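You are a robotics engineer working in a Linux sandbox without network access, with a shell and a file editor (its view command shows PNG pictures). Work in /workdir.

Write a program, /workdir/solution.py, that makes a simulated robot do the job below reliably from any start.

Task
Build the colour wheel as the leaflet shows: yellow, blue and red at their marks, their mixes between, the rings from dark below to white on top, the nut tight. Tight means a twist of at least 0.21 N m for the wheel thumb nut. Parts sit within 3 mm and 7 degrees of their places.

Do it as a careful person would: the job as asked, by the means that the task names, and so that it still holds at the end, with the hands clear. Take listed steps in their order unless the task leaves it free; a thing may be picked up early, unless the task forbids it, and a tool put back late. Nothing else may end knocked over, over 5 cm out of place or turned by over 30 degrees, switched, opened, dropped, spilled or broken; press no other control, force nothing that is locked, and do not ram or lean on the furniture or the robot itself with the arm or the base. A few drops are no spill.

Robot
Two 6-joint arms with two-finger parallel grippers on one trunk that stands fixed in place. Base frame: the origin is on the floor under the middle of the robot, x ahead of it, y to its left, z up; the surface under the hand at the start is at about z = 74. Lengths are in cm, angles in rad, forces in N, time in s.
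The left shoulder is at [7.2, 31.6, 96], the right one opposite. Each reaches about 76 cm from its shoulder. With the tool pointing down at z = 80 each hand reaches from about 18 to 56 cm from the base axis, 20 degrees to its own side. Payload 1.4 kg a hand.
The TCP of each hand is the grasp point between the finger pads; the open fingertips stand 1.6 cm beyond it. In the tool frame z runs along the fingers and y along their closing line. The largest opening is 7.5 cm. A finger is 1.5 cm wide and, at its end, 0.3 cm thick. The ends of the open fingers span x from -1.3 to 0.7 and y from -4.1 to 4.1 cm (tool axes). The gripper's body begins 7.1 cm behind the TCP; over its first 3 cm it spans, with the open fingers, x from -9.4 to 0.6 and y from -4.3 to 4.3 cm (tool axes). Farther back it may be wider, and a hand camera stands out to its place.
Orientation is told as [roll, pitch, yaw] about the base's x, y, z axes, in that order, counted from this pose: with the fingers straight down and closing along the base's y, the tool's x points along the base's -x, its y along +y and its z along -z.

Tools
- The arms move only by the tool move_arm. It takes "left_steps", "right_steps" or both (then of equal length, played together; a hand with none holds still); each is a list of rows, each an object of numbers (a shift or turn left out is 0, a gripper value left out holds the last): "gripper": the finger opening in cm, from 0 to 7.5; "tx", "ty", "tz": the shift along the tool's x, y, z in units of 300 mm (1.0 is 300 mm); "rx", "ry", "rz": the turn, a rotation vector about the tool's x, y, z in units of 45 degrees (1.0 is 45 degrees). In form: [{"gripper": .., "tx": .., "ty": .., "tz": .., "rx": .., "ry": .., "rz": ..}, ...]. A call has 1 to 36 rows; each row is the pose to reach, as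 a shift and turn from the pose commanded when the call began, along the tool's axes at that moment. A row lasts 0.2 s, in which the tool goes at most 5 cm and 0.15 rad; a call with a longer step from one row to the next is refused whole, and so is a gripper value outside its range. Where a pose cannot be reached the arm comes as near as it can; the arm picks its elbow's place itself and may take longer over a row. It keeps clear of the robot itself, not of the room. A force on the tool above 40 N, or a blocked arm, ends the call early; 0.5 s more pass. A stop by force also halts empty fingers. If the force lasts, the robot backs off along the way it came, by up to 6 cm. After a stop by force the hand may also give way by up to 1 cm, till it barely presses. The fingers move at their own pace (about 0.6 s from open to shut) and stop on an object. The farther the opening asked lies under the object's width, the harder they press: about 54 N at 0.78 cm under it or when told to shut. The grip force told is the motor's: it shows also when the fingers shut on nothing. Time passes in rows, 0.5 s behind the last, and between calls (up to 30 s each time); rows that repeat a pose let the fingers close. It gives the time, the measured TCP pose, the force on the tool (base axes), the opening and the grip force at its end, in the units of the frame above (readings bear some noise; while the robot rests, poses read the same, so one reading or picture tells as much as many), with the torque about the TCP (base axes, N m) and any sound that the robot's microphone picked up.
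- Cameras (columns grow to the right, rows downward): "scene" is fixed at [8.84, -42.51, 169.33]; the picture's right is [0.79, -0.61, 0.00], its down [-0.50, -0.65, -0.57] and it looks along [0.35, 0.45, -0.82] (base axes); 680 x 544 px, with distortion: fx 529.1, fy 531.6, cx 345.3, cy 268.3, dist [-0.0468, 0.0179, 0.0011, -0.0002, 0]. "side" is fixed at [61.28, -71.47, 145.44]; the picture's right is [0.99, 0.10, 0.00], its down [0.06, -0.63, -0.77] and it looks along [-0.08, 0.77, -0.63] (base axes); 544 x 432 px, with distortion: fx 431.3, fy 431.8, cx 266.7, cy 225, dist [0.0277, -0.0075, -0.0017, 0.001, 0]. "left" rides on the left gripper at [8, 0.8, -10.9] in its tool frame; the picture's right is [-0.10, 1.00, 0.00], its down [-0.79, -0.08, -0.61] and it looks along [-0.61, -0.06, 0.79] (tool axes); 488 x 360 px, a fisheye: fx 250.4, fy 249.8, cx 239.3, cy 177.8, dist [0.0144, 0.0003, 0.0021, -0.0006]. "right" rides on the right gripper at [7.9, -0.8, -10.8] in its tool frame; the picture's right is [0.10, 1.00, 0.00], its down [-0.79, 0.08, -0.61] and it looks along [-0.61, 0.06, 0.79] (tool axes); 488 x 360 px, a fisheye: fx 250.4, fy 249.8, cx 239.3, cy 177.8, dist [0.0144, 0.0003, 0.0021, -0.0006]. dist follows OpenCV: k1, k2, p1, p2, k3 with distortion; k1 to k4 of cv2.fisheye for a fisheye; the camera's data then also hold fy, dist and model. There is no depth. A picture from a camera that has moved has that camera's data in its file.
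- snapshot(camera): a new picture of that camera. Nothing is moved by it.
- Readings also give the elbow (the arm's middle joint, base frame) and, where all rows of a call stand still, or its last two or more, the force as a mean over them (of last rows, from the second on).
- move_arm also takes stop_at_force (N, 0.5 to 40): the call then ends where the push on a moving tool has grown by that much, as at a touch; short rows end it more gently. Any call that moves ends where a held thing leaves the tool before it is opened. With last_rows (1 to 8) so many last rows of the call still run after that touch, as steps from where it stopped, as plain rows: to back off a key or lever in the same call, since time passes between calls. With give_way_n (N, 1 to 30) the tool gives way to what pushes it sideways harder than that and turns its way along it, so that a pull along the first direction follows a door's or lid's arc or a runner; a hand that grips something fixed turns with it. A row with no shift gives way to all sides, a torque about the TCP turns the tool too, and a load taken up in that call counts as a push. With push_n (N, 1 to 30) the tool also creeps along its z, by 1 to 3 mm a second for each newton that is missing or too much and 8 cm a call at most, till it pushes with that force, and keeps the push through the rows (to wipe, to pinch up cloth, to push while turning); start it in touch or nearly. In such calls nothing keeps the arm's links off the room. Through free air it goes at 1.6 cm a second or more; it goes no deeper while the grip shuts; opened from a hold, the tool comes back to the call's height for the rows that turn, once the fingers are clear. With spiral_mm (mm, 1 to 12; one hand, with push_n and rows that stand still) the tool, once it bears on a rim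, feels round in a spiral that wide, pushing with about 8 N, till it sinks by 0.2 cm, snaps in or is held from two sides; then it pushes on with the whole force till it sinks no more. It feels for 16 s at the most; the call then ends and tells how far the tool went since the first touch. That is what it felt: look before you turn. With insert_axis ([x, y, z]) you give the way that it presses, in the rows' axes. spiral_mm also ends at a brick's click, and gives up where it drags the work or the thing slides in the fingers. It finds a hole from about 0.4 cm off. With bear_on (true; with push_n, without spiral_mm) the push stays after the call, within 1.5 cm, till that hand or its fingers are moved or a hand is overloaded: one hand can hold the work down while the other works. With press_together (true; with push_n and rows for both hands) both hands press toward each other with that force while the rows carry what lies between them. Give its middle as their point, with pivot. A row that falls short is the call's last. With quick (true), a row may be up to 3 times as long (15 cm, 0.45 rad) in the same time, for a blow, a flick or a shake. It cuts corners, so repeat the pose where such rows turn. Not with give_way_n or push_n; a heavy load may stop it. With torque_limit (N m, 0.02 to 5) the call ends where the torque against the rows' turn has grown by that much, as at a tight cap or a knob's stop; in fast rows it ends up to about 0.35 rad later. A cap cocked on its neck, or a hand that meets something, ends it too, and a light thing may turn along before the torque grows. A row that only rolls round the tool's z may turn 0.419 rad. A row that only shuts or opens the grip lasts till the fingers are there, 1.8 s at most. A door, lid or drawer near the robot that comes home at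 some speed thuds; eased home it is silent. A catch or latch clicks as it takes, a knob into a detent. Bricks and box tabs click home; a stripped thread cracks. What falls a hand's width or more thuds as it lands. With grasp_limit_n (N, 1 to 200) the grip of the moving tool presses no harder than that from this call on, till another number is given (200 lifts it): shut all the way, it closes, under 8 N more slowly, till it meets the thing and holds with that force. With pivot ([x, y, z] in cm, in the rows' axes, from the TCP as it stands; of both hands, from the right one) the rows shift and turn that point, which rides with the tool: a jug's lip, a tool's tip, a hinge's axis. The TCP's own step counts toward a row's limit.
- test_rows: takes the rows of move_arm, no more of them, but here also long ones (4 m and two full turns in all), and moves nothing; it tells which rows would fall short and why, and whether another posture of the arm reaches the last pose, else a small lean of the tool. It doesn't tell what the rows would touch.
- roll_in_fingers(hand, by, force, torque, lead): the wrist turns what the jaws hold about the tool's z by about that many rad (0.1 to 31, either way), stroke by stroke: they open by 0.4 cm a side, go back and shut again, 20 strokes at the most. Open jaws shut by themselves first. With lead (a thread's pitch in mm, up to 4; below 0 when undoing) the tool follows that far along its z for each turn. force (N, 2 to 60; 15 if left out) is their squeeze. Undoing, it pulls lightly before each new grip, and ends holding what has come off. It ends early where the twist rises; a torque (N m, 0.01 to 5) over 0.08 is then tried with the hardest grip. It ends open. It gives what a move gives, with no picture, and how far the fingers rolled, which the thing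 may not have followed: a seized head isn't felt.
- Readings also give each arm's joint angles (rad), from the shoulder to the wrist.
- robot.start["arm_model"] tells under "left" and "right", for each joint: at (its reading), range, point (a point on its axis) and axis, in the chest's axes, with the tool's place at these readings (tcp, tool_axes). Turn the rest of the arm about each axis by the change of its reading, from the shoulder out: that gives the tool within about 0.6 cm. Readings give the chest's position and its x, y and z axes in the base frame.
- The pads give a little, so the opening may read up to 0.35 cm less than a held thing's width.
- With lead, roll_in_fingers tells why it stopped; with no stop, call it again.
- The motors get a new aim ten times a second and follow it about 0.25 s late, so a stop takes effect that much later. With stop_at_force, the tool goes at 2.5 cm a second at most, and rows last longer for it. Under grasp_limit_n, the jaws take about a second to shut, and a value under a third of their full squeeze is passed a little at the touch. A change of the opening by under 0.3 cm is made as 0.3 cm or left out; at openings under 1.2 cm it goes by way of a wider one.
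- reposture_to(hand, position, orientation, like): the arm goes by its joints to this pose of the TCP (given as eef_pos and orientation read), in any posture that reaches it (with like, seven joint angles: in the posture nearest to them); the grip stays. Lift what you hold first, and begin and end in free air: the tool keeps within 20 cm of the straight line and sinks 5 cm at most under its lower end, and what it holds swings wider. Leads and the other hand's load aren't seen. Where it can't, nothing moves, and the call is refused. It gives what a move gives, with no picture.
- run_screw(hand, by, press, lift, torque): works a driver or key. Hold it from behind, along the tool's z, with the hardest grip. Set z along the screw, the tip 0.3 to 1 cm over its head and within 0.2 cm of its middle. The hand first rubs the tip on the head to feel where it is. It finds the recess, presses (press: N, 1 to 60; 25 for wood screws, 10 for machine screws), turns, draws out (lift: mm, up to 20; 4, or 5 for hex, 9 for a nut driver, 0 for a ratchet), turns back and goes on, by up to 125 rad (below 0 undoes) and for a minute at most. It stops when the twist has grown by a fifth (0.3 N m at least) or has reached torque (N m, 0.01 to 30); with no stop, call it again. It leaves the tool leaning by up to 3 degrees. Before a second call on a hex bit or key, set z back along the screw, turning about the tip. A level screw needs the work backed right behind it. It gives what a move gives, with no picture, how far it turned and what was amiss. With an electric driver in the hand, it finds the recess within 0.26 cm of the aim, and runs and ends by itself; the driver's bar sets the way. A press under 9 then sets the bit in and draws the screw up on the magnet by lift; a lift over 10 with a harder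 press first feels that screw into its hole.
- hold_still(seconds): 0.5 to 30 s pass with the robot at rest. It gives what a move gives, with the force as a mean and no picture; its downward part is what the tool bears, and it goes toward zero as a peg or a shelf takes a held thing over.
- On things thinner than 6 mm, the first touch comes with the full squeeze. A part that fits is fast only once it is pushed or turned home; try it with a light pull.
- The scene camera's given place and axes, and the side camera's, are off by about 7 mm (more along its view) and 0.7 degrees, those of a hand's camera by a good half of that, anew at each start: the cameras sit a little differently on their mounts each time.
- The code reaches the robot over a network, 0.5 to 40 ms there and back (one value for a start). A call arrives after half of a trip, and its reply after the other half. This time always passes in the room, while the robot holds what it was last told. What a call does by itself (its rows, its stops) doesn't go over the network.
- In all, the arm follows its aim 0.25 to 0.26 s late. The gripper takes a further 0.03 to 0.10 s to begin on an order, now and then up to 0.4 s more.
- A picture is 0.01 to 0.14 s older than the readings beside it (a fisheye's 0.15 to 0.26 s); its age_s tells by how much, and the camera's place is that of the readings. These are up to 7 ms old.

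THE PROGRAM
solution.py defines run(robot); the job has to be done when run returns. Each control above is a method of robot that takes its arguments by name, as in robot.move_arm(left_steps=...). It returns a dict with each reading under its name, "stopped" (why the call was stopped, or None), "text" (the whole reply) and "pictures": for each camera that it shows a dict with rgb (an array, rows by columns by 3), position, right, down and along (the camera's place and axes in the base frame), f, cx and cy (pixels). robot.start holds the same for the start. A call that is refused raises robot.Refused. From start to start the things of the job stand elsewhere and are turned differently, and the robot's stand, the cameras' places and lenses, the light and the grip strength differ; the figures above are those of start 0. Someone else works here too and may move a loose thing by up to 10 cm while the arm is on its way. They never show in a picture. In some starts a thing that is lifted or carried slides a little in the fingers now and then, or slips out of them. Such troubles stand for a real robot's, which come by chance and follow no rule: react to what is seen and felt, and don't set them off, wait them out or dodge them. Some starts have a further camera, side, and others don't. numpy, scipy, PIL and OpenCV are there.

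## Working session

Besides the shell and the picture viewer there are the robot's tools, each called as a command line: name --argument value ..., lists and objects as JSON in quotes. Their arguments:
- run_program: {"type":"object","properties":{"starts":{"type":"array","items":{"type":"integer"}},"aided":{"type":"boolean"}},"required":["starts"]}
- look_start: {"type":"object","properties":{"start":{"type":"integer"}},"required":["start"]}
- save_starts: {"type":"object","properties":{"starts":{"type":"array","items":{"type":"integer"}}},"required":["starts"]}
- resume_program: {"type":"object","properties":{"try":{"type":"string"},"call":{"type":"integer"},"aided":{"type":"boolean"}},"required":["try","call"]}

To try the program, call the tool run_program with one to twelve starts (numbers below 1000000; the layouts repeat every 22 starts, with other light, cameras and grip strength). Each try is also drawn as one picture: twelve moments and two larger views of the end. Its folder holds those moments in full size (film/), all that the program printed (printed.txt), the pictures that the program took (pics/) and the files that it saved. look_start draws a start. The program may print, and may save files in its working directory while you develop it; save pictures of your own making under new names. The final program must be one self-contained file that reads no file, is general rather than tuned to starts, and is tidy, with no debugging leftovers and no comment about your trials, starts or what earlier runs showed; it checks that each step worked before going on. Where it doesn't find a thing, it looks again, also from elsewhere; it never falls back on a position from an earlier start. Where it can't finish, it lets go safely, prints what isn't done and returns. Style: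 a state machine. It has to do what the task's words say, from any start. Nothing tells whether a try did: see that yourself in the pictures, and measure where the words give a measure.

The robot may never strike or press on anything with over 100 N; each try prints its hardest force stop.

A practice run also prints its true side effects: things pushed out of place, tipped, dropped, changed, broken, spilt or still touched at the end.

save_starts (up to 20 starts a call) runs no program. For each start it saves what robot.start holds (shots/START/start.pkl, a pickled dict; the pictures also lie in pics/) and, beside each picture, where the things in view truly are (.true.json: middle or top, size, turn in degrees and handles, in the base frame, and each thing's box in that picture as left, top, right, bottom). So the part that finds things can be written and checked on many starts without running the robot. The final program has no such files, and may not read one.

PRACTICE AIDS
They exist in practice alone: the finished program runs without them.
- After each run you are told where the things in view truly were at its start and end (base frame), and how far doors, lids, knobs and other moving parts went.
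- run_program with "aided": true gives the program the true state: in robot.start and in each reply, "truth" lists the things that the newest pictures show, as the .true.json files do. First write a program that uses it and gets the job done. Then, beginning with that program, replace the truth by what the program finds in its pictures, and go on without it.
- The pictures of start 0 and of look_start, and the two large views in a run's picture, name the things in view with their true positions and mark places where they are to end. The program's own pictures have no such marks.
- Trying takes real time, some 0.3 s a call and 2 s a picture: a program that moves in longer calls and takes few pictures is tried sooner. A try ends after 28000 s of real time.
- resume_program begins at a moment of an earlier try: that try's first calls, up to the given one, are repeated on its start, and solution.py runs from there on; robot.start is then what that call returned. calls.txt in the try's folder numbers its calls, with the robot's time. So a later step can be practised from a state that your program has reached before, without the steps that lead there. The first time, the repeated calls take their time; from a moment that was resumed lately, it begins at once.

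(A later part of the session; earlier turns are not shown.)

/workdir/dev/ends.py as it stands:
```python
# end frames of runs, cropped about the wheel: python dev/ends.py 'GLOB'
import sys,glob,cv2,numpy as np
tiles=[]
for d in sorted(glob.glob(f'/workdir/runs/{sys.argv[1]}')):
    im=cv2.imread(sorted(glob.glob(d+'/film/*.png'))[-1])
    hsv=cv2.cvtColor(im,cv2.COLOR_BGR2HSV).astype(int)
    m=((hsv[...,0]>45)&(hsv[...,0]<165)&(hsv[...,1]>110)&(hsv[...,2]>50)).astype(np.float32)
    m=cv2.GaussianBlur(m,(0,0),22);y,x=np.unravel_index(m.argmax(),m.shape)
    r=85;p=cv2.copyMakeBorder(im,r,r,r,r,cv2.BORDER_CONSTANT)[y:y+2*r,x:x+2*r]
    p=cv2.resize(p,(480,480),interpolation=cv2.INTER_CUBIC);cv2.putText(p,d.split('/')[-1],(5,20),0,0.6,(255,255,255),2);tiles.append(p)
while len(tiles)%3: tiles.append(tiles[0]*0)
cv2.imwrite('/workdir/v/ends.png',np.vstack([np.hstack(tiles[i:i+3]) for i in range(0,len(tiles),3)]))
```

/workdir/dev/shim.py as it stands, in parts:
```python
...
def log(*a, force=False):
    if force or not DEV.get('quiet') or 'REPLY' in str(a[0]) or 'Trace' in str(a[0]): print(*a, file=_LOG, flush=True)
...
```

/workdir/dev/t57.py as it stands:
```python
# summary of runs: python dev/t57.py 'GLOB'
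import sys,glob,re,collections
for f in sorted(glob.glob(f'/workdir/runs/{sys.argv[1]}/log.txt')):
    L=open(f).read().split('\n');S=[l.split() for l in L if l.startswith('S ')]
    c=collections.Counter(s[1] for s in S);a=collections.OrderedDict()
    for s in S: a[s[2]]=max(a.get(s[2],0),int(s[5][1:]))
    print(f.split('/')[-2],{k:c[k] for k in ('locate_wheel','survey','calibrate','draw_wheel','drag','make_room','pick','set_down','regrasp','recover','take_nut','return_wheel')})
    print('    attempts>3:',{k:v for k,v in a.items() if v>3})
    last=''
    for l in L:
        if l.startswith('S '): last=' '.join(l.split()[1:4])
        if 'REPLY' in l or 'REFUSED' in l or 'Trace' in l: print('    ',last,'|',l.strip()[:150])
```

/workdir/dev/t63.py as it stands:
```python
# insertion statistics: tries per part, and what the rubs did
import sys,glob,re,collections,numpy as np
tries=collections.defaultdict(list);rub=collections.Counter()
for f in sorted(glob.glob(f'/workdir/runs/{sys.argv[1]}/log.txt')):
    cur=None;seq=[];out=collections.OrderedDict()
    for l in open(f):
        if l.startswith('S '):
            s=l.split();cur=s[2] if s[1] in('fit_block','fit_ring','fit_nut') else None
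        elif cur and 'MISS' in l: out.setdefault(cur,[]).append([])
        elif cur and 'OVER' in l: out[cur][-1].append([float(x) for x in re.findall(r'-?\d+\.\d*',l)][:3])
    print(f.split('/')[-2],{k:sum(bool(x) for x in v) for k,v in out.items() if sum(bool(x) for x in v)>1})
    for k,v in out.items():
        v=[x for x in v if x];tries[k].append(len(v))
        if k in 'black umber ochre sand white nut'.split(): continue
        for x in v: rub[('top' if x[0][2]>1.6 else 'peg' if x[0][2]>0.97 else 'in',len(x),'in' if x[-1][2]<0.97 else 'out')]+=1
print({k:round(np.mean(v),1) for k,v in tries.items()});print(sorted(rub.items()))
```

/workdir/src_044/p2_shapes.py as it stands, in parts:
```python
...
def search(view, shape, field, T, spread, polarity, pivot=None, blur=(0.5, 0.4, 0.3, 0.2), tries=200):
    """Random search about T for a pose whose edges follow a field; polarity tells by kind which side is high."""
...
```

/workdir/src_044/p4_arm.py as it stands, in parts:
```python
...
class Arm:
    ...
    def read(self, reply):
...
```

```bash
cd /workdir && python dev/ends.py '044_*' && python dev/t57.py '044_*' 2>&1 | cut -c1-260; python dev/t63.py '044_*' | cut -c1-250; python dev/t66.py '044_*' | head -8
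```

```text
044_start12 {'locate_wheel': 1, 'survey': 2, 'calibrate': 2, 'draw_wheel': 1, 'drag': 2, 'make_room': 0, 'pick': 25, 'set_down': 7, 'regrasp': 0, 'recover': 1, 'take_nut': 1, 'return_wheel': 8}
    attempts>3: {'None': 9}
044_start22 {'locate_wheel': 1, 'survey': 2, 'calibrate': 2, 'draw_wheel': 1, 'drag': 4, 'make_room': 0, 'pick': 28, 'set_down': 6, 'regrasp': 0, 'recover': 1, 'take_nut': 1, 'return_wheel': 1}
    attempts>3: {'red': 4, 'orange': 4, 'violet': 6}
044_start23 {'locate_wheel': 1, 'survey': 13, 'calibrate': 2, 'draw_wheel': 1, 'drag': 1, 'make_room': 0, 'pick': 21, 'set_down': 7, 'regrasp': 0, 'recover': 0, 'take_nut': 0, 'return_wheel': 0}
    attempts>3: {'umber': 25}
044_start26 {'locate_wheel': 1, 'survey': 2, 'calibrate': 2, 'draw_wheel': 1, 'drag': 0, 'make_room': 0, 'pick': 23, 'set_down': 5, 'regrasp': 0, 'recover': 1, 'take_nut': 1, 'return_wheel': 1}
    attempts>3: {}
044_start30 {'locate_wheel': 1, 'survey': 2, 'calibrate': 2, 'draw_wheel': 1, 'drag': 1, 'make_room': 0, 'pick': 23, 'set_down': 3, 'regrasp': 0, 'recover': 1, 'take_nut': 1, 'return_wheel': 1}
    attempts>3: {'red': 4}
044_start31 {'locate_wheel': 1, 'survey': 2, 'calibrate': 2, 'draw_wheel': 1, 'drag': 3, 'make_room': 0, 'pick': 25, 'set_down': 7, 'regrasp': 0, 'recover': 1, 'take_nut': 1, 'return_wheel': 1}
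    attempts>3: {}
044_start37 {'locate_wheel': 1, 'survey': 5, 'calibrate': 2, 'draw_wheel': 1, 'drag': 1, 'make_room': 0, 'pick': 24, 'set_down': 5, 'regrasp': 0, 'recover': 1, 'take_nut': 1, 'return_wheel': 1}
    attempts>3: {'vermilion': 5, 'umber': 5}
044_start38 {'locate_wheel': 1, 'survey': 2, 'calibrate': 2, 'draw_wheel': 1, 'drag': 3, 'make_room': 0, 'pick': 26, 'set_down': 7, 'regrasp': 0, 'recover': 1, 'take_nut': 1, 'return_wheel': 1}
    attempts>3: {'green': 4}
044_start12 {'amber': 3, 'vermilion': 3, 'magenta': 4}
044_start22 {'indigo': 2, 'vermilion': 2, 'magenta': 2}
044_start23 {}
044_start26 {}
044_start30 {'teal': 2, 'magenta': 2, 'sand': 2}
044_start31 {'lime': 2}
044_start37 {'vermilion': 2}
044_start38 {'teal': 2, 'magenta': 2, 'nut': 2}
{'red': np.float64(1.0), 'blue': np.float64(1.0), 'yellow': np.float64(1.0), 'orange': np.float64(1.0), 'violet': np.float64(1.0), 'green': np.float64(1.0), 'indigo': np.float64(1.1), 'teal': np.float64(1.2), 'lime': np.float64(1.1), 'amber': np.floa
[(('in', 1, 'in'), 44), (('peg', 2, 'in'), 16), (('peg', 3, 'in'), 10), (('peg', 4, 'in'), 8), (('peg', 5, 'in'), 7), (('peg', 5, 'out'), 4), (('top', 2, 'in'), 2), (('top', 3, 'in'), 5), (('top', 4, 'in'), 3), (('top', 5, 'in'), 1), (('top', 5, 'out
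0 96 in 0.88 at once 0.44
1 12 in 0.75 at once 0.0
2 3 in 0.67 at once 0.67
3 1 in 1.0 at once 0.0
|y| 0 0.05 47 0.94 0.49
|y| 0.05 0.1 37 0.81 0.38
|y| 0.1 0.15 13 0.77 0.31
|y| 0.15 0.2 4 0.75 0.5
numpy/_core/fromnumeric.py:3860: RuntimeWarning: Mean of empty slice.
  return _methods._mean(a, axis=axis, dtype=dtype,
numpy/_core/_methods.py:144: RuntimeWarning: invalid value encountered in scalar divide
  ret = ret.dtype.type(ret / rcount)
```

View /workdir/v/ends.png

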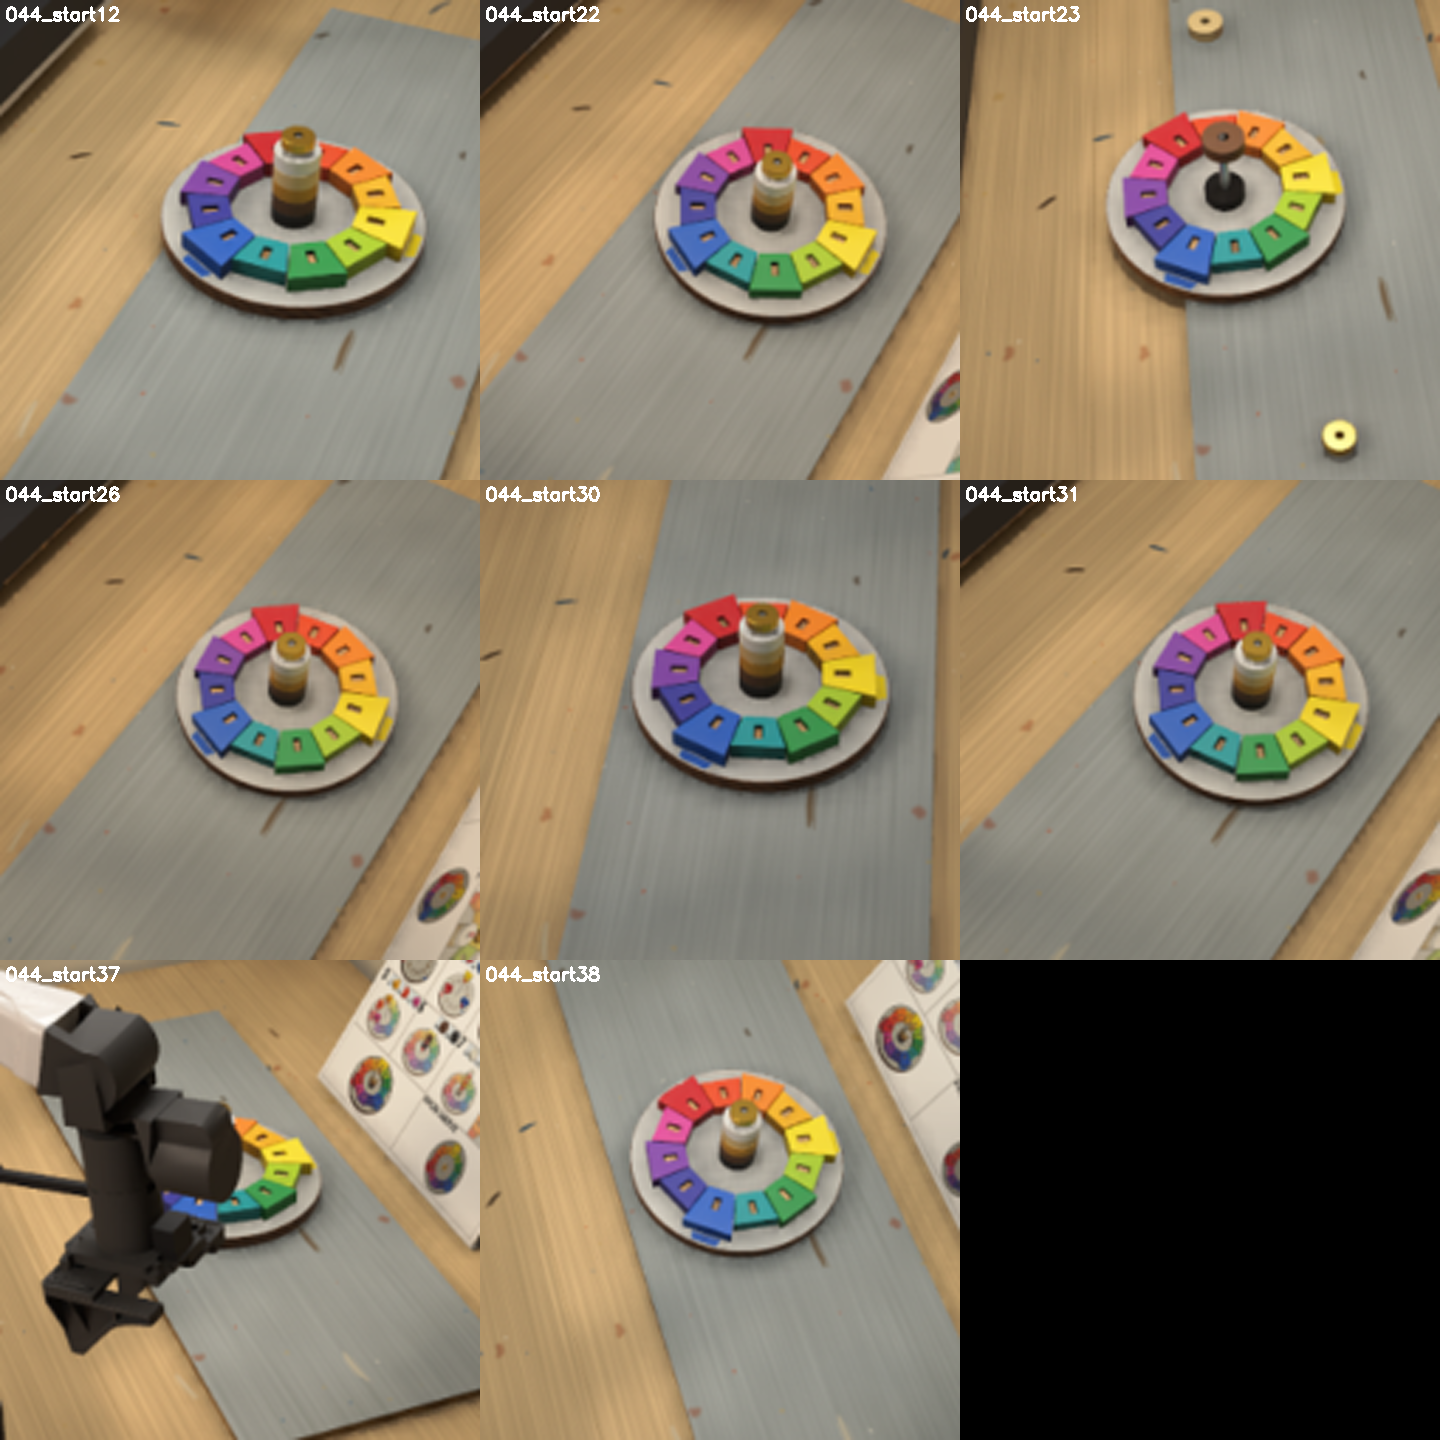

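```bash
cd /workdir && a=$(grep -n "^S inspect umber" runs/044_start23/log.txt | head -1 | cut -d: -f1); sed -n "$a,+90p" runs/044_start23/log.txt | cut -c1-190
```

```text
S inspect umber c430 t1136 a1 
  c431 r n31 at [ 23.   -50.91 100.21] miss [ 0.    0.09  0.21 -0.31 -0.31  0.26] op7.49 tw0.00
  c432 l n16 at [51.71 21.86 88.42] miss [ 0.06 -0.15  0.21 -0.36 -0.29 -0.32] op7.50 tw0.00
   #175 umber 0.95/49 [ 0.11  0.01 -0.02  0.1   0.03 -1.73] tilt0
S decide umber c433 t1149 a1 
S pick umber c433 t1149 a1 left cost0.6 lean20 finalTrue op6.2 directTrue at[53.02 21.76 76.  ] tilt0
  c434 l n5 at [52.6  21.66 81.18] miss [-0.15 -0.17  0.01 -0.13  0.23  0.09] op6.19 tw0.00
   #176 umber 0.93/49 [-0.07 -0.03 -0.13  0.07 -0.41  0.56] 
  c436 l n11 at [52.67 21.92 77.17] miss [-0.02  0.12 -0.06  0.29 -0.04  0.41] op6.19 tw-0.02
  c437 grip (0, 200) op4.16 51.7
  c438 l n6 at [52.55 21.92 79.55] miss [-0.17  0.16 -0.64  0.11  0.54  0.17] op4.16 tw0.01
   #177 umber 0.92/31 [ 0.02 -0.01 -0.01  0.15  0.33 -0.07] 
S carry umber c439 t1160 a1 
S fit_ring umber c439 t1160 a1 
  c440 l n15 at [44.29  2.23 91.1 ] miss [ 0.02  0.07 -0.6   0.34  0.42  0.01] op4.16 tw0.00
  c441 l n11 at [44.3   2.05 89.2 ] miss [ 0.03 -0.11 -0.    0.19 -0.27  0.04] op4.16 tw0.00
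   #178 umber 0.79/31 [ 0.02  0.01 -0.05  0.19  0.33 -0.08] 
   #179 wheel 0.73/340 [-0.1   0.05  0.02 -0.04 -0.18 -0.23] 
   MISS [ 0.19 -0.05  0.72  0.13  0.4   0.28]
  c443 l n11 at [44.01  2.27 88.5 ] miss [-0.11 -0.03  0.63  0.2   0.35  0.32] op4.16 tw0.00
   OVER [-0.17  0.01  0.03 -0.27  0.55  0.28]
  c444 l n5 at [44.01  2.29 88.41] miss [-0.11 -0.01  0.54  0.4   0.33  0.3 ] F [-0.  -0.  -2.5] op4.16 tw-0.01
   OVER [-0.18  0.02 -0.06 -0.09  0.63  0.26]
  c445 l n7 at [44.46  2.12 86.82] miss [-0.5   0.35 -1.06  1.33  1.19 -0.  ] F [-0.  -0.  -2.5] op4.16 tw0.04
   OVER [ 0.27  0.09 -1.66  0.34  1.82 -0.04]
  c446 l n15 at [44.49  2.03 86.49] miss [ 0.03 -0.09  5.91 -1.1  -1.39 -0.04] op4.16 tw-0.01
  c447 l n1 at [44.45  2.06 86.82] miss [-0.04  0.03  0.33 -0.04 -0.09 -0.07] op4.16 tw0.02
  c448 grip (5.66,) op5.66 0.0
  c449 l n6 at [44.58  2.19 89.38] miss [ 0.22  0.29 -0.56  0.39  0.17  0.25] op5.66 tw0.00
S check umber c449 t1189 a1 
   #180 umber 0.34/18 [-0.1   0.25 -0.63 -0.82  0.21  0.07] 
S choose umber c450 t1189 a1 
S inspect umber c450 t1189 a2 
  c451 l n4 at [43.34  2.75 91.29] miss [-0.04 -0.04 -0.31  0.54  0.16 -0.05] op7.47 tw-0.03
   #181 umber 0.25/13 [-0.22  0.16 -0.48  0.57 -0.68  0.11] 
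   #182 umber 0.36/18 [ 0.25 -0.09 -1.56  0.01  0.01  5.73] tilt0
   #183 umber 0.36/19 [ 0.25 -0.1  -1.57 -0.   -0.    5.51] tilt0
   #184 umber 0.26/16 [-0.31  0.19 -0.47 -0.57 -0.74  1.47] 
   #185 umber 0.18/10 [ -0.69   0.68  -0.24 -98.7   37.14 101.56] tilt87
S choose umber c452 t1192 a2 
S survey umber c452 t1192 a3 
  c453 l n20 at [ 27.96  44.19 100.26] miss [-0.04  0.19  0.26  0.91 -0.3   0.27] op7.47 tw-0.03
   found {'ochre': [52.0, -45.0], 'sand': [44.0, 31.0], 'white': [62.0, 40.0], 'nut': [53.0, -28.0]}
  c455 l n16 at [32.98 14.98 97.43] miss [-0.01 -0.16 -0.53  0.25  0.49 -0.08] op7.47 tw0.05
   found {'umber': [55.0, -9.0], 'ochre': [51.0, -44.0], 'sand': [44.0, 31.0], 'white': [62.0, 40.0]}
S choose umber c456 t1208 a3 
S inspect umber c456 t1208 a4 
  c457 l n16 at [ 27.91  43.98 100.26] miss [-0.09 -0.02  0.26  0.5  -0.16  0.13] op7.47 tw-0.02
  c458 r n21 at [ 49.59 -11.47  92.96] miss [ 0.13  0.05 -0.22 -0.36  0.1   2.07] op7.49 tw0.05
   #186 umber 0.00/0 [  0.04   0.01  -1.27 -41.45  -7.34  -0.87] tilt0
   #187 umber 0.00/0 [  0.05   0.02  -1.27 -41.45  -7.34  -0.88] tilt0
   #188 umber 0.00/0 [ 0.  0.  0.  0.  0. -0.] 
   #189 umber 0.00/0 [  0.08   0.05   0.15  46.56 -17.14 -50.89] tilt90
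S choose umber c459 t1223 a4 
S survey umber c459 t1223 a5 
  c460 r n22 at [ 23.02 -50.91 100.1 ] miss [ 0.02  0.09  0.1  -0.24 -0.12 -0.23] op7.49 tw0.00
  c462 l n15 at [34.28 18.23 97.79] miss [-0.11 -0.11 -0.17  0.13  0.6  -0.19] op7.47 tw-0.01
   found {'umber': [35.0, -60.0], 'ochre': [51.0, -43.0], 'sand': [44.0, 31.0], 'white': [62.0, 40.0], 'nut': [53.0, -27.0]}
S choose umber c463 t1235 a5 
S inspect umber c463 t1235 a6 
  c464 l n15 at [ 27.95  44.1  100.1 ] miss [-0.05  0.1   0.1   0.5  -0.54  0.36] op7.47 tw-0.07
  c465 r n21 at [ 29.88 -58.74  87.45] miss [ 0.06  0.07 -0.21  0.16  0.15 -0.14] op7.49 tw0.03
   #190 umber 0.03/1 [ -0.15  -0.07  -1.59   4.35 -84.77   5.23] tilt0
   #191 umber 0.14/7 [  1.84  -2.79  -1.55   4.68 -84.79   5.57] tilt0
   #192 umber 0.14/4 [-0.03 -1.69  0.69 -1.98  0.83  1.62] 
   #193 umber 0.25/12 [ 1.5  -1.21 -0.05 -7.43  6.93 85.93] tilt86
S choose umber c466 t1250 a6 
S survey umber c466 t1250 a7 
  c467 r n21 at [ 22.93 -51.12 100.12] miss [-0.07 -0.12  0.12 -0.03 -0.   -0.09] op7.49 tw-0.03
  c469 l n15 at [35.61 18.11 97.56] miss [ 0.13  0.   -0.41  0.07  0.3   0.08] op7.47 tw0.06
   found {'umber': [36.0, -60.0], 'ochre': [52.0, -43.0], 'sand': [44.0, 31.0], 'white': [62.0, 40.0], 'nut': [53.0, -27.0]}
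S choose umber c470 t1262 a7 
S inspect umber c470 t1262 a8 
  c471 l n15 at [ 27.95  44.01 100.31] miss [-0.05  0.01  0.31  0.57 -0.26  0.06] op7.47 tw-0.03
  c472 r n23 at [ 33.52 -54.58  93.88] miss [ 0.09 -0.06  0.22 -0.31 -0.32 -0.03] op7.49 tw0.01
   #194 umber 0.29/16 [  0.33  -2.    -1.4    3.73 -85.6    2.46] tilt0
   #195 umber 0.29/15 [  0.36  -2.02  -1.44   3.42 -85.62   2.22] tilt0
   #196 umber 0.09/7 [-0.51 -1.3   0.07 -0.24  0.71 -4.9 ] 
   #197 umber 0.26/11 [ -0.39  -1.46  -0.04 -15.49 -38.68 -36.65] tilt45
S choose umber c473 t1278 a8 
S survey umber c473 t1278 a9 
  c474 r n23 at [ 23.01 -51.05  99.69] miss [ 0.01 -0.05 -0.31  0.35  0.42 -0.13] op7.49 tw0.01
   found {'ochre': [52.0, -45.0], 'sand': [44.0, 31.0], 'white': [62.0, 40.0], 'nut': [53.0, -28.0]}
  c476 l n15 at [30.74 19.49 98.21] miss [ 0.11  0.05  0.25 -0.11 -0.36 -0.05] op7.47 tw0.03
   found {'umber': [24.0, -60.0], 'ochre': [51.0, -43.0], 'sand': [44.0, 31.0], 'white': [62.0, 40.0], 'nut': [53.0, -27.0]}
S choose umber c477 t1295 a9 
S inspect umber c477 t1295 a10 
  c478 l n15 at [27.88 44.17 99.69] miss [-0.12  0.17 -0.31 -0.02  0.65  0.17] op7.47 tw-0.03
  c479 r n23 at [ 23.54 -65.49  88.17] miss [ 0.03 -0.01 -0.13 -0.03 -0.1   0.1 ] op7.49 tw0.02
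   #198 umber 0.02/1 [-0.12 -0.17 -1.49 29.5  33.4   0.05] tilt0
   #199 umber 0.10/5 [-1.64 -2.51 -1.48 30.13 32.94 -1.65] tilt0
```

```bash
cd /workdir && a=$(grep -n "^S return_wheel" runs/044_start12/log.txt | head -1 | cut -d: -f1); sed -n "$a,+110p" runs/044_start12/log.txt | cut -c1-170
```

```text
S return_wheel None c838 t2061 a1 
  c839 l n14 at [45.59 16.14 87.98] miss [ 0.   -0.02 -0.05 -0.17 -0.08  0.13] op7.50 tw-0.03
   #251 wheel 0.65/352 [-0.11  0.04  0.07  0.18  0.17 -0.7 ] 
  c841 l n11 at [45.35 16.2  81.04] miss [-0.14  0.   -0.06 -0.12  0.05  0.23] op7.50 tw-0.03
  c842 grip (0,) op4.28 57.0
  c843 l n6 at [45.63 16.39 81.13] miss [-2.16  0.21  0.02  1.49  4.75  0.53] F [ 6.   -0.03  5.25] op4.26 tw0.25
   #252 wheel 0.71/311 [-0.15  0.04  0.14  0.11 -0.23  0.81] 
  c845 l n8 at [45.91 16.29 81.16] miss [-4.18  0.17  0.05  1.89  8.75 -0.25] F [ 6.   -0.18  5.25] op4.28 tw0.45
   #253 wheel 0.72/306 [-0.09  0.01  0.14 -0.09 -0.42 -0.09] 
  c847 l n11 at [46.14 16.32 81.13] miss [-6.25  0.24  0.02  3.25 12.93 -0.88] F [ 6.   -0.11  5.25] op4.28 tw0.23
   #254 wheel 0.68/300 [-0.1   0.02  0.1   0.03 -0.57  0.16] 
  c849 l n13 at [46.44 16.32 81.14] miss [-8.25  0.31  0.03  4.31 17.39 -1.93] F [ 6.   -0.15  5.25] op4.29 tw0.03
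   #255 wheel 0.68/318 [-0.11  0.04  0.11  0.02 -0.71  0.12] 
  c851 l n3 at [45.95 16.18 81.08] miss [-0.48 -0.14 -0.06  0.06  1.01 -0.37] op4.29 tw0.05
  c852 grip (7.5,) op7.49 0.2
  c853 l n12 at [46.7  16.32 88.67] miss [-0.01  0.01 -0.34 -0.02  0.35  0.1 ] op7.49 tw-0.02
   #256 wheel 0.63/354 [-0.33 -0.28  0.1   0.09  0.13 -0.82] 
S choose None c854 t2094 a1 
S return_wheel None c854 t2094 a2 
  c855 l n9 at [45.72 16.14 87.86] miss [-0.04  0.01 -0.18  0.02  0.22  0.04] op7.49 tw0.00
   #257 wheel 0.63/359 [-0.17  0.11  0.08  0.18  0.26  0.03] 
  c857 l n11 at [45.49 16.02 81.09] miss [-0.11 -0.21 -0.02  0.03  0.16  0.11] op7.49 tw-0.02
  c858 grip (0,) op4.28 56.9
  c859 l n5 at [45.83 16.33 81.11] miss [-2.07  0.12 -0.    1.29  4.35  0.63] F [ 6.   -0.06  5.25] op4.28 tw0.41
   #258 wheel 0.71/308 [-0.16 -0.04  0.17  0.04 -0.3   0.72] 
  c861 l n8 at [46.1  16.33 81.15] miss [-4.1   0.18  0.03  1.74  8.9  -0.16] F [ 6.   -0.15  5.25] op4.26 tw0.41
   #259 wheel 0.71/302 [-0.1   0.    0.18 -0.08 -0.48 -0.07] 
  c863 l n11 at [46.32 16.29 81.13] miss [-6.18  0.2   0.01  3.11 13.02 -0.89] F [ 6.   -0.16  5.25] op4.28 tw0.24
   #260 wheel 0.68/302 [-0.09  0.03  0.14 -0.02 -0.64  0.02] 
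  c865 l n13 at [46.62 16.3  81.08] miss [-8.18  0.27 -0.04  4.18 17.37 -1.94] F [ 6.   -0.15  5.25] op4.29 tw0.03
   #261 wheel 0.68/323 [-0.11  0.03  0.1   0.1  -0.75  0.19] 
  c867 l n3 at [46.13 16.21 81.1 ] miss [-0.48 -0.09  0.02 -0.04  1.04 -0.29] op4.29 tw0.09
  c868 grip (7.5,) op7.49 0.1
  c869 l n12 at [46.79 16.47 88.71] miss [ 0.08  0.17 -0.47  0.16  0.36  0.18] op7.49 tw0.04
   #262 wheel 0.64/368 [-0.28 -0.15  0.1   0.18  0.1  -0.8 ] 
S choose None c870 t2127 a2 
S return_wheel None c870 t2127 a3 
  c871 l n9 at [45.88 16.17 87.87] miss [-0.06 -0.08 -0.17  0.24  0.49 -0.05] op7.49 tw-0.02
   #263 wheel 0.65/341 [-0.2  -0.    0.07  0.23  0.35 -0.34] 
  c873 l n11 at [45.68 16.17 80.91] miss [-0.09 -0.06 -0.2   0.08  0.42  0.31] op7.49 tw0.00
  c874 grip (0,) op4.28 56.7
  c875 l n5 at [45.95 16.35 80.96] miss [-2.12  0.14 -0.15  1.24  4.88  0.31] F [ 6.   -0.06  5.25] op4.26 tw0.41
   #264 wheel 0.72/296 [-0.12 -0.    0.15  0.01 -0.19  0.98] 
  c877 l n8 at [46.27 16.3  80.98] miss [-4.1   0.16 -0.13  1.9   8.86 -0.43] F [ 6.   -0.18  5.25] op4.26 tw0.31
   #265 wheel 0.71/298 [-0.08  0.02  0.13 -0.01 -0.4  -0.04] 
  c879 l n11 at [46.46 16.32 80.93] miss [-6.21  0.24 -0.18  3.25 13.27 -1.16] F [ 6.   -0.16  5.25] op4.28 tw0.19
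   #266 wheel 0.69/302 [-0.1   0.02  0.08  0.02 -0.49  0.15] 
  c881 l n13 at [46.74 16.28 80.96] miss [-8.23  0.28 -0.15  4.2  17.18 -2.09] F [ 6.   -0.19  5.25] op4.28 tw0.02
   #267 wheel 0.70/320 [-0.08  0.03  0.11 -0.08 -0.7   0.12] 
  c883 l n3 at [46.31 16.12 80.99] miss [-0.43 -0.16  0.03  0.08  1.07 -0.37] op4.28 tw0.06
  c884 grip (7.5,) op7.47 0.0
  c885 l n12 at [47.02 16.33 88.76] miss [ 0.05  0.06 -0.42  0.17  0.3   0.03] op7.47 tw0.02
   #268 wheel 0.64/369 [-0.33 -0.2   0.09  0.17  0.19 -0.9 ] 
S choose None c886 t2160 a3 
S return_wheel None c886 t2160 a4 
  c887 l n9 at [45.96 16.18 87.99] miss [-0.01 -0.01 -0.05  0.23  0.36  0.2 ] op7.47 tw-0.05
   #269 wheel 0.65/338 [-0.14  0.08  0.01  0.31  0.39 -0.04] 
  c889 l n11 at [45.72 16.18 80.92] miss [-0.14 -0.08 -0.13  0.18  0.18  0.03] op7.47 tw-0.04
  c890 grip (0,) op4.28 57.0
  c891 l n6 at [46.06 16.33 80.99] miss [-2.11  0.11 -0.06  1.3   4.74  0.18] F [ 6.   -0.09  5.25] op4.26 tw0.37
   #270 wheel 0.71/308 [-0.17 -0.07  0.16  0.04 -0.28  0.73] 
  c893 l n8 at [46.25 16.35 80.97] miss [-4.21  0.18 -0.08  1.94  8.71 -0.31] F [ 6.   -0.14  5.25] op4.26 tw0.30
   #271 wheel 0.71/310 [-0.08  0.01  0.11  0.02 -0.37  0.12] 
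  c895 l n11 at [46.56 16.37 81.02] miss [-6.2   0.27 -0.03  3.07 13.06 -1.12] F [ 6.   -0.17  5.25] op4.28 tw0.12
   #272 wheel 0.69/305 [-0.1   0.03  0.15  0.06 -0.61  0.14] 
  c897 l n13 at [46.8  16.41 80.97] miss [-8.27  0.38 -0.09  4.02 17.27 -2.16] F [ 6.   -0.21  5.25] op4.29 tw0.04
   #273 wheel 0.69/322 [-0.1   0.02  0.1   0.03 -0.68  0.15] 
  c899 l n3 at [46.39 16.19 81.  ] miss [-0.41 -0.22  0.03  0.02  0.9  -0.43] op4.29 tw0.04
  c900 grip (7.5,) op7.49 0.0
  c901 l n12 at [47.26 16.29 88.72] miss [ 0.1   0.08 -0.32  0.21  0.02  0.2 ] op7.49 tw0.03
   #274 wheel 0.65/356 [-0.3  -0.37  0.09  0.11  0.18 -0.99] 
S choose None c902 t2194 a4 
S return_wheel None c902 t2194 a5 
  c903 l n9 at [46.14 16.16 88.  ] miss [ 0.    0.04 -0.04 -0.17 -0.01  0.09] op7.49 tw0.01
   #275 wheel 0.65/347 [-0.14  0.13  0.06  0.12  0.31 -0.16] 
  c905 l n11 at [45.89 16.   80.92] miss [-0.12 -0.24 -0.17  0.13  0.2  -0.06] op7.49 tw-0.01
  c906 grip (0,) op4.28 56.9
  c907 l n5 at [46.2  16.36 80.94] miss [-2.11  0.14 -0.15  1.47  4.58  0.39] F [ 6.   -0.07  5.25] op4.28 tw0.38
   #276 wheel 0.71/306 [-0.2  -0.06  0.11  0.13 -0.12  0.92] 
  c909 l n8 at [46.52 16.3  81.03] miss [-4.09  0.16 -0.07  1.7   8.79 -0.51] F [ 6.   -0.2   5.25] op4.26 tw0.33
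   #277 wheel 0.70/290 [-0.08 -0.01  0.18 -0.06 -0.46  0.  ] 
  c911 l n10 at [46.69 16.34 80.94] miss [-6.22  0.26 -0.15  3.08 12.88 -1.27] F [ 6.   -0.16  5.25] op4.28 tw0.12
   #278 wheel 0.68/301 [-0.09  0.03  0.08  0.11 -0.43  0.05] 
  c913 l n13 at [50.08 16.4  80.99] miss [-5.13  0.4  -0.11  2.28 11.71 -1.01] F [ 6.   -0.21  5.25] op4.28 tw0.01
   #279 wheel 0.70/307 [-0.05  0.02  0.15  0.04 -0.57  1.72] 
  c915 l n12 at [50.31 16.35 81.02] miss [-7.19  0.54 -0.08  3.01 15.57 -1.56] F [ 5.98 -0.49  5.25] op4.28 tw0.06
   #280 wheel 0.69/303 [-0.07  0.03  0.18  0.02 -0.73 -0.02] 
  c917 l n3 at [49.94 16.25 80.97] miss [-0.37 -0.1  -0.05  0.12  1.11 -0.25] op4.28 tw0.04
  c918 grip (7.5,) op7.47 0.0
  c919 l n12 at [50.65 16.15 88.77] miss [ 0.02  0.11 -0.3   0.13 -0.07  0.19] op7.47 tw0.04
   #281 wheel 0.66/360 [-0.22 -0.19  0.1   0.06  0.1  -0.8 ] 
S choose None c920 t2230 a5 
S return_wheel None c920 t2230 a6 
  c921 l n9 at [49.49 16.18 87.87] miss [-0.11 -0.09 -0.17 -0.03  0.13 -0.28] op7.47 tw0.03
   #282 wheel 0.65/338 [-0.14  0.05  0.1   0.13  0.26 -0.38] 
  c923 l n11 at [49.32 15.99 81.04] miss [-0.16 -0.32 -0.1  -0.02 -0.03 -0.17] op7.47 tw-0.01
  c924 grip (0,) op4.28 57.0
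  c925 l n5 at [49.67 16.46 81.01] miss [-2.11  0.23 -0.13  1.58  4.51  0.68] F [ 6.   -0.24  5.25] op4.28 tw0.35
   #283 wheel 0.70/302 [-0.22 -0.02  0.08  0.12 -0.17  1.13] 
  c927 l n8 at [49.96 16.45 81.14] miss [-4.11  0.43  0.01  1.94  8.83  0.31] F [ 5.98 -0.52  5.25] op4.26 tw0.37
   #284 wheel 0.71/312 [-0.09  0.01  0.19 -0.01 -0.44  0.12] 
  c929 l n11 at [50.25 16.34 81.15] miss [-6.12  0.53  0.01  2.97 13.17 -0.35] F [ 5.98 -0.55  5.25] op4.26 tw0.26
   #285 wheel 0.70/317 [-0.1   0.04  0.19 -0.2  -0.64 -0.06] 
  c931 l n13 at [50.51 16.31 81.14] miss [-8.14  0.68 -0.    4.37 17.57 -0.81] F [ 5.98 -0.46  5.25] op4.26 tw0.17
   #286 wheel 0.66/311 [-0.1   0.03  0.17 -0.07 -0.79 -0.02] 
  c933 l n3 at [50.06 16.23 81.08] miss [-0.46 -0.08 -0.06  0.04  1.01 -0.26] op4.26 tw0.03
  c934 grip (7.5,) op7.47 0.0
  c935 l n12 at [50.67 16.23 88.85] miss [ 0.04 -0.03 -0.3   0.05 -0.06  0.02] op7.47 tw-0.02
   #287 wheel 0.66/370 [-0.36 -0.25  0.05  0.07  0.24 -0.85] 
S choose None c936 t2261 a6 
S return_wheel None c936 t2261 a7 
```

```bash
cd /workdir && for p in vermilion umber; do a=$(grep -n "^S inspect $p" runs/044_start37/log.txt | head -1 | cut -d: -f1); sed -n "$a,+60p" runs/044_start37/log.txt | cut -c1-200 | grep -E "^S|found|#|grip|REPLY" | head -36; echo; done; python - <<'P'
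import glob,re,numpy as np
out=[]
for run in sorted(glob.glob('/workdir/runs/0[34]*')):
    try: L=open(run+'/log.txt').read().split('\n')
    except: continue
    st=''
    for i,l in enumerate(L):
        if l.startswith('S '): st=l.split()[1]; nm=l.split()[2]
        if st=='fit_ring' and ' grip ' in l:
            m=re.search(r'miss \[(.*?)\]',L[i-2]); out.append((float(m.group(1).split()[2]),run[-11:],nm))
print(len(out),sorted(out)[-10:])
P
```

```text
S inspect vermilion c350 t934 a1 
   #128 vermilion 0.25/19 [-1.52 -0.48  0.    0.48 -0.59  1.47] tilt2
   #129 vermilion 1.00/49 [-2.35 -3.49  1.37 -0.9   0.16 -0.39] tilt0
   #130 vermilion 0.27/16 [  -0.85   -0.27   -0.97    9.28    2.64 -177.68] 
S decide vermilion c353 t944 a1 
S drag vermilion c353 t944 a1 
   #131 vermilion 0.98/75 [ 0.06 -0.1  -0.03  0.27 -1.17  0.57] 
S choose vermilion c360 t975 a1 
S inspect vermilion c360 t975 a2 
   #132 white 0.94/40 [-0.   -0.2   0.04  0.16 -0.4   7.25] tilt0
   #133 vermilion 0.12/6 [ -0.16   0.    -0.09 -18.45  19.08 -89.83] tilt24
   #134 vermilion 0.12/6 [  0.23  -0.     0.03  -0.02   0.02 -91.59] tilt0
   #135 vermilion 0.13/6 [ 0.15 -0.    0.03  2.98  2.5  89.02] 
   #136 vermilion 0.01/1 [  0.05   0.06   1.16  78.7  -45.35 -23.41] tilt90
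S choose vermilion c362 t983 a2 
S survey vermilion c362 t983 a3 
   found {'vermilion': [64.0, 42.0], 'magenta': [66.0, -39.0], 'black': [62.0, -24.0], 'ochre': [52.0, -43.0], 'white': [63.0, 32.0], 'nut': [53.0, -33.0]}
S choose vermilion c364 t992 a3 
S inspect vermilion c364 t992 a4 
   #137 vermilion 0.94/74 [-0.57 -0.5  -0.3  -0.45 -0.08  1.39] tilt14
S decide vermilion c366 t1002 a4 
S pick vermilion c366 t1002 a4 left cost7.9 lean50 finalFalse op5.7 directFalse at[63.31 41.5  75.36] tilt14
   #138 vermilion 0.96/62 [-0.17  0.13 -0.09  0.3   1.24 -0.12] 
  c371 grip (0, 15) op3.86 9.8
   #139 vermilion 0.94/17 [-0.21 -0.05 -0.22 -0.25  0.66 -0.16] 
S carry vermilion c373 t1022 a4 
S set_down vermilion c373 t1022 a4 
   #140 vermilion 0.89/17 [-0.02 -0.   -0.01  0.07 -0.4  -0.12] 
  c378 grip (5.359999999999999,) op5.38 0.2
S choose vermilion c379 t1038 a4 
S inspect vermilion c379 t1038 a5 
   #141 vermilion 0.99/71 [-0.04 -0.19 -0.13  0.01  0.08 -0.05] tilt0
S decide vermilion c382 t1049 a5 
S pick vermilion c382 t1049 a5 left cost0.8 lean15 finalTrue op5.7 directTrue at[51.54 31.56 76.1 ] tilt0
   #142 vermilion 0.97/66 [-0.11  0.07 -0.09 -0.15  0.02 -0.24] 
  c386 grip (0, 200) op3.82 49.8

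S inspect umber c448 t1214 a1 
   #177 umber 0.10/5 [ 0.08  0.02  0.03 -0.05 -0.04  0.19] tilt0
   #178 umber 0.09/4 [ 0.1   0.21  0.03 -0.02  0.03 -0.19] tilt0
   #179 umber 0.11/5 [ 0.12 -0.08 -0.02 -1.22 -1.83  0.55] 
   #180 umber 0.44/15 [ -0.24   0.28   1.44 -68.46  66.83  68.94] tilt88
S choose umber c451 t1227 a1 
S survey umber c451 t1227 a2 
   found {'umber': [23.0, 53.0], 'ochre': [52.0, -43.0], 'white': [63.0, 32.0], 'nut': [53.0, -33.0]}
S choose umber c453 t1234 a2 
S inspect umber c453 t1234 a3 
   #181 umber 0.02/1 [  0.27  -0.05  -1.14  30.67 -27.67  -0.2 ] tilt0
   #182 umber 0.01/0 [ -0.07   0.1   -1.15  30.64 -27.7   -0.28] tilt0
   #183 umber 0.01/0 [ 0.04  0.02  0.01 -0.04  0.14 -0.13] 
   #184 umber 0.02/0 [  0.5   -0.33   0.21   0.54   4.09 -92.51] tilt45
S choose umber c455 t1243 a3 
S survey umber c455 t1243 a4 
   found {'umber': [52.0, 15.0], 'sand': [43.0, 24.0], 'white': [62.0, 31.0], 'nut': [50.0, -41.0]}
S choose umber c459 t1255 a4 
S inspect umber c459 t1255 a5 
   #185 umber 0.98/48 [ 0.07 -0.11  0.1  -0.13  0.1  -2.44] tilt0
S decide umber c461 t1263 a5 
S pick umber c461 t1263 a5 left cost0.9 lean25 finalTrue op6.2 directTrue at[52.06 15.26 76.  ] tilt0
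   #186 umber 0.94/50 [-0.12 -0.04 -0.1   0.09 -0.56  0.54] 
  c465 grip (0, 200) op4.17 50.5
   #187 umber 0.94/32 [-0.05 -0.01 -0.04  0.18  0.22 -0.11] 
S carry umber c467 t1278 a5 
S fit_ring umber c467 t1278 a5 
   #188 umber 0.84/33 [ 0.02  0.01 -0.04  0.13  0.4  -0.08] 
   #189 wheel 0.75/320 [-0.09  0.11  0.11 -0.02 -0.01  0.09] 
  c474 grip (5.67,) op5.69 0.0
S check umber c475 t1303 a5 
   #190 umber 0.62/33 [ 0.05 -0.09  0.17 -0.29 -0.88  0.49] 
   #191 wheel 0.74/351 [ 0.09 -0.08  0.19 -0.3  -0.24 -0.21] 
S choose umber c476 t1303 a5 
S inspect ochre c476 t1303 a1 
   #192 nut 0.90/46 [ 0.16  0.14 -0.16 -0.21  0.33 -4.9 ] tilt0

128 [(0.28, '044_start30', 'ochre'), (0.3, '044_start12', 'black'), (0.33, '/030_start9', 'black'), (0.34, '038_start19', 'sand'), (2.68, '038_start18', 'sand'), (2.82, '/030_start9', 'sand'), (2.87, '044_start30', 'sand'), (4.32, '/040_start5', 'ochre'), (4.35, '030_start16', 'ochre'), (5.91, '044_start23', 'umber')]
```

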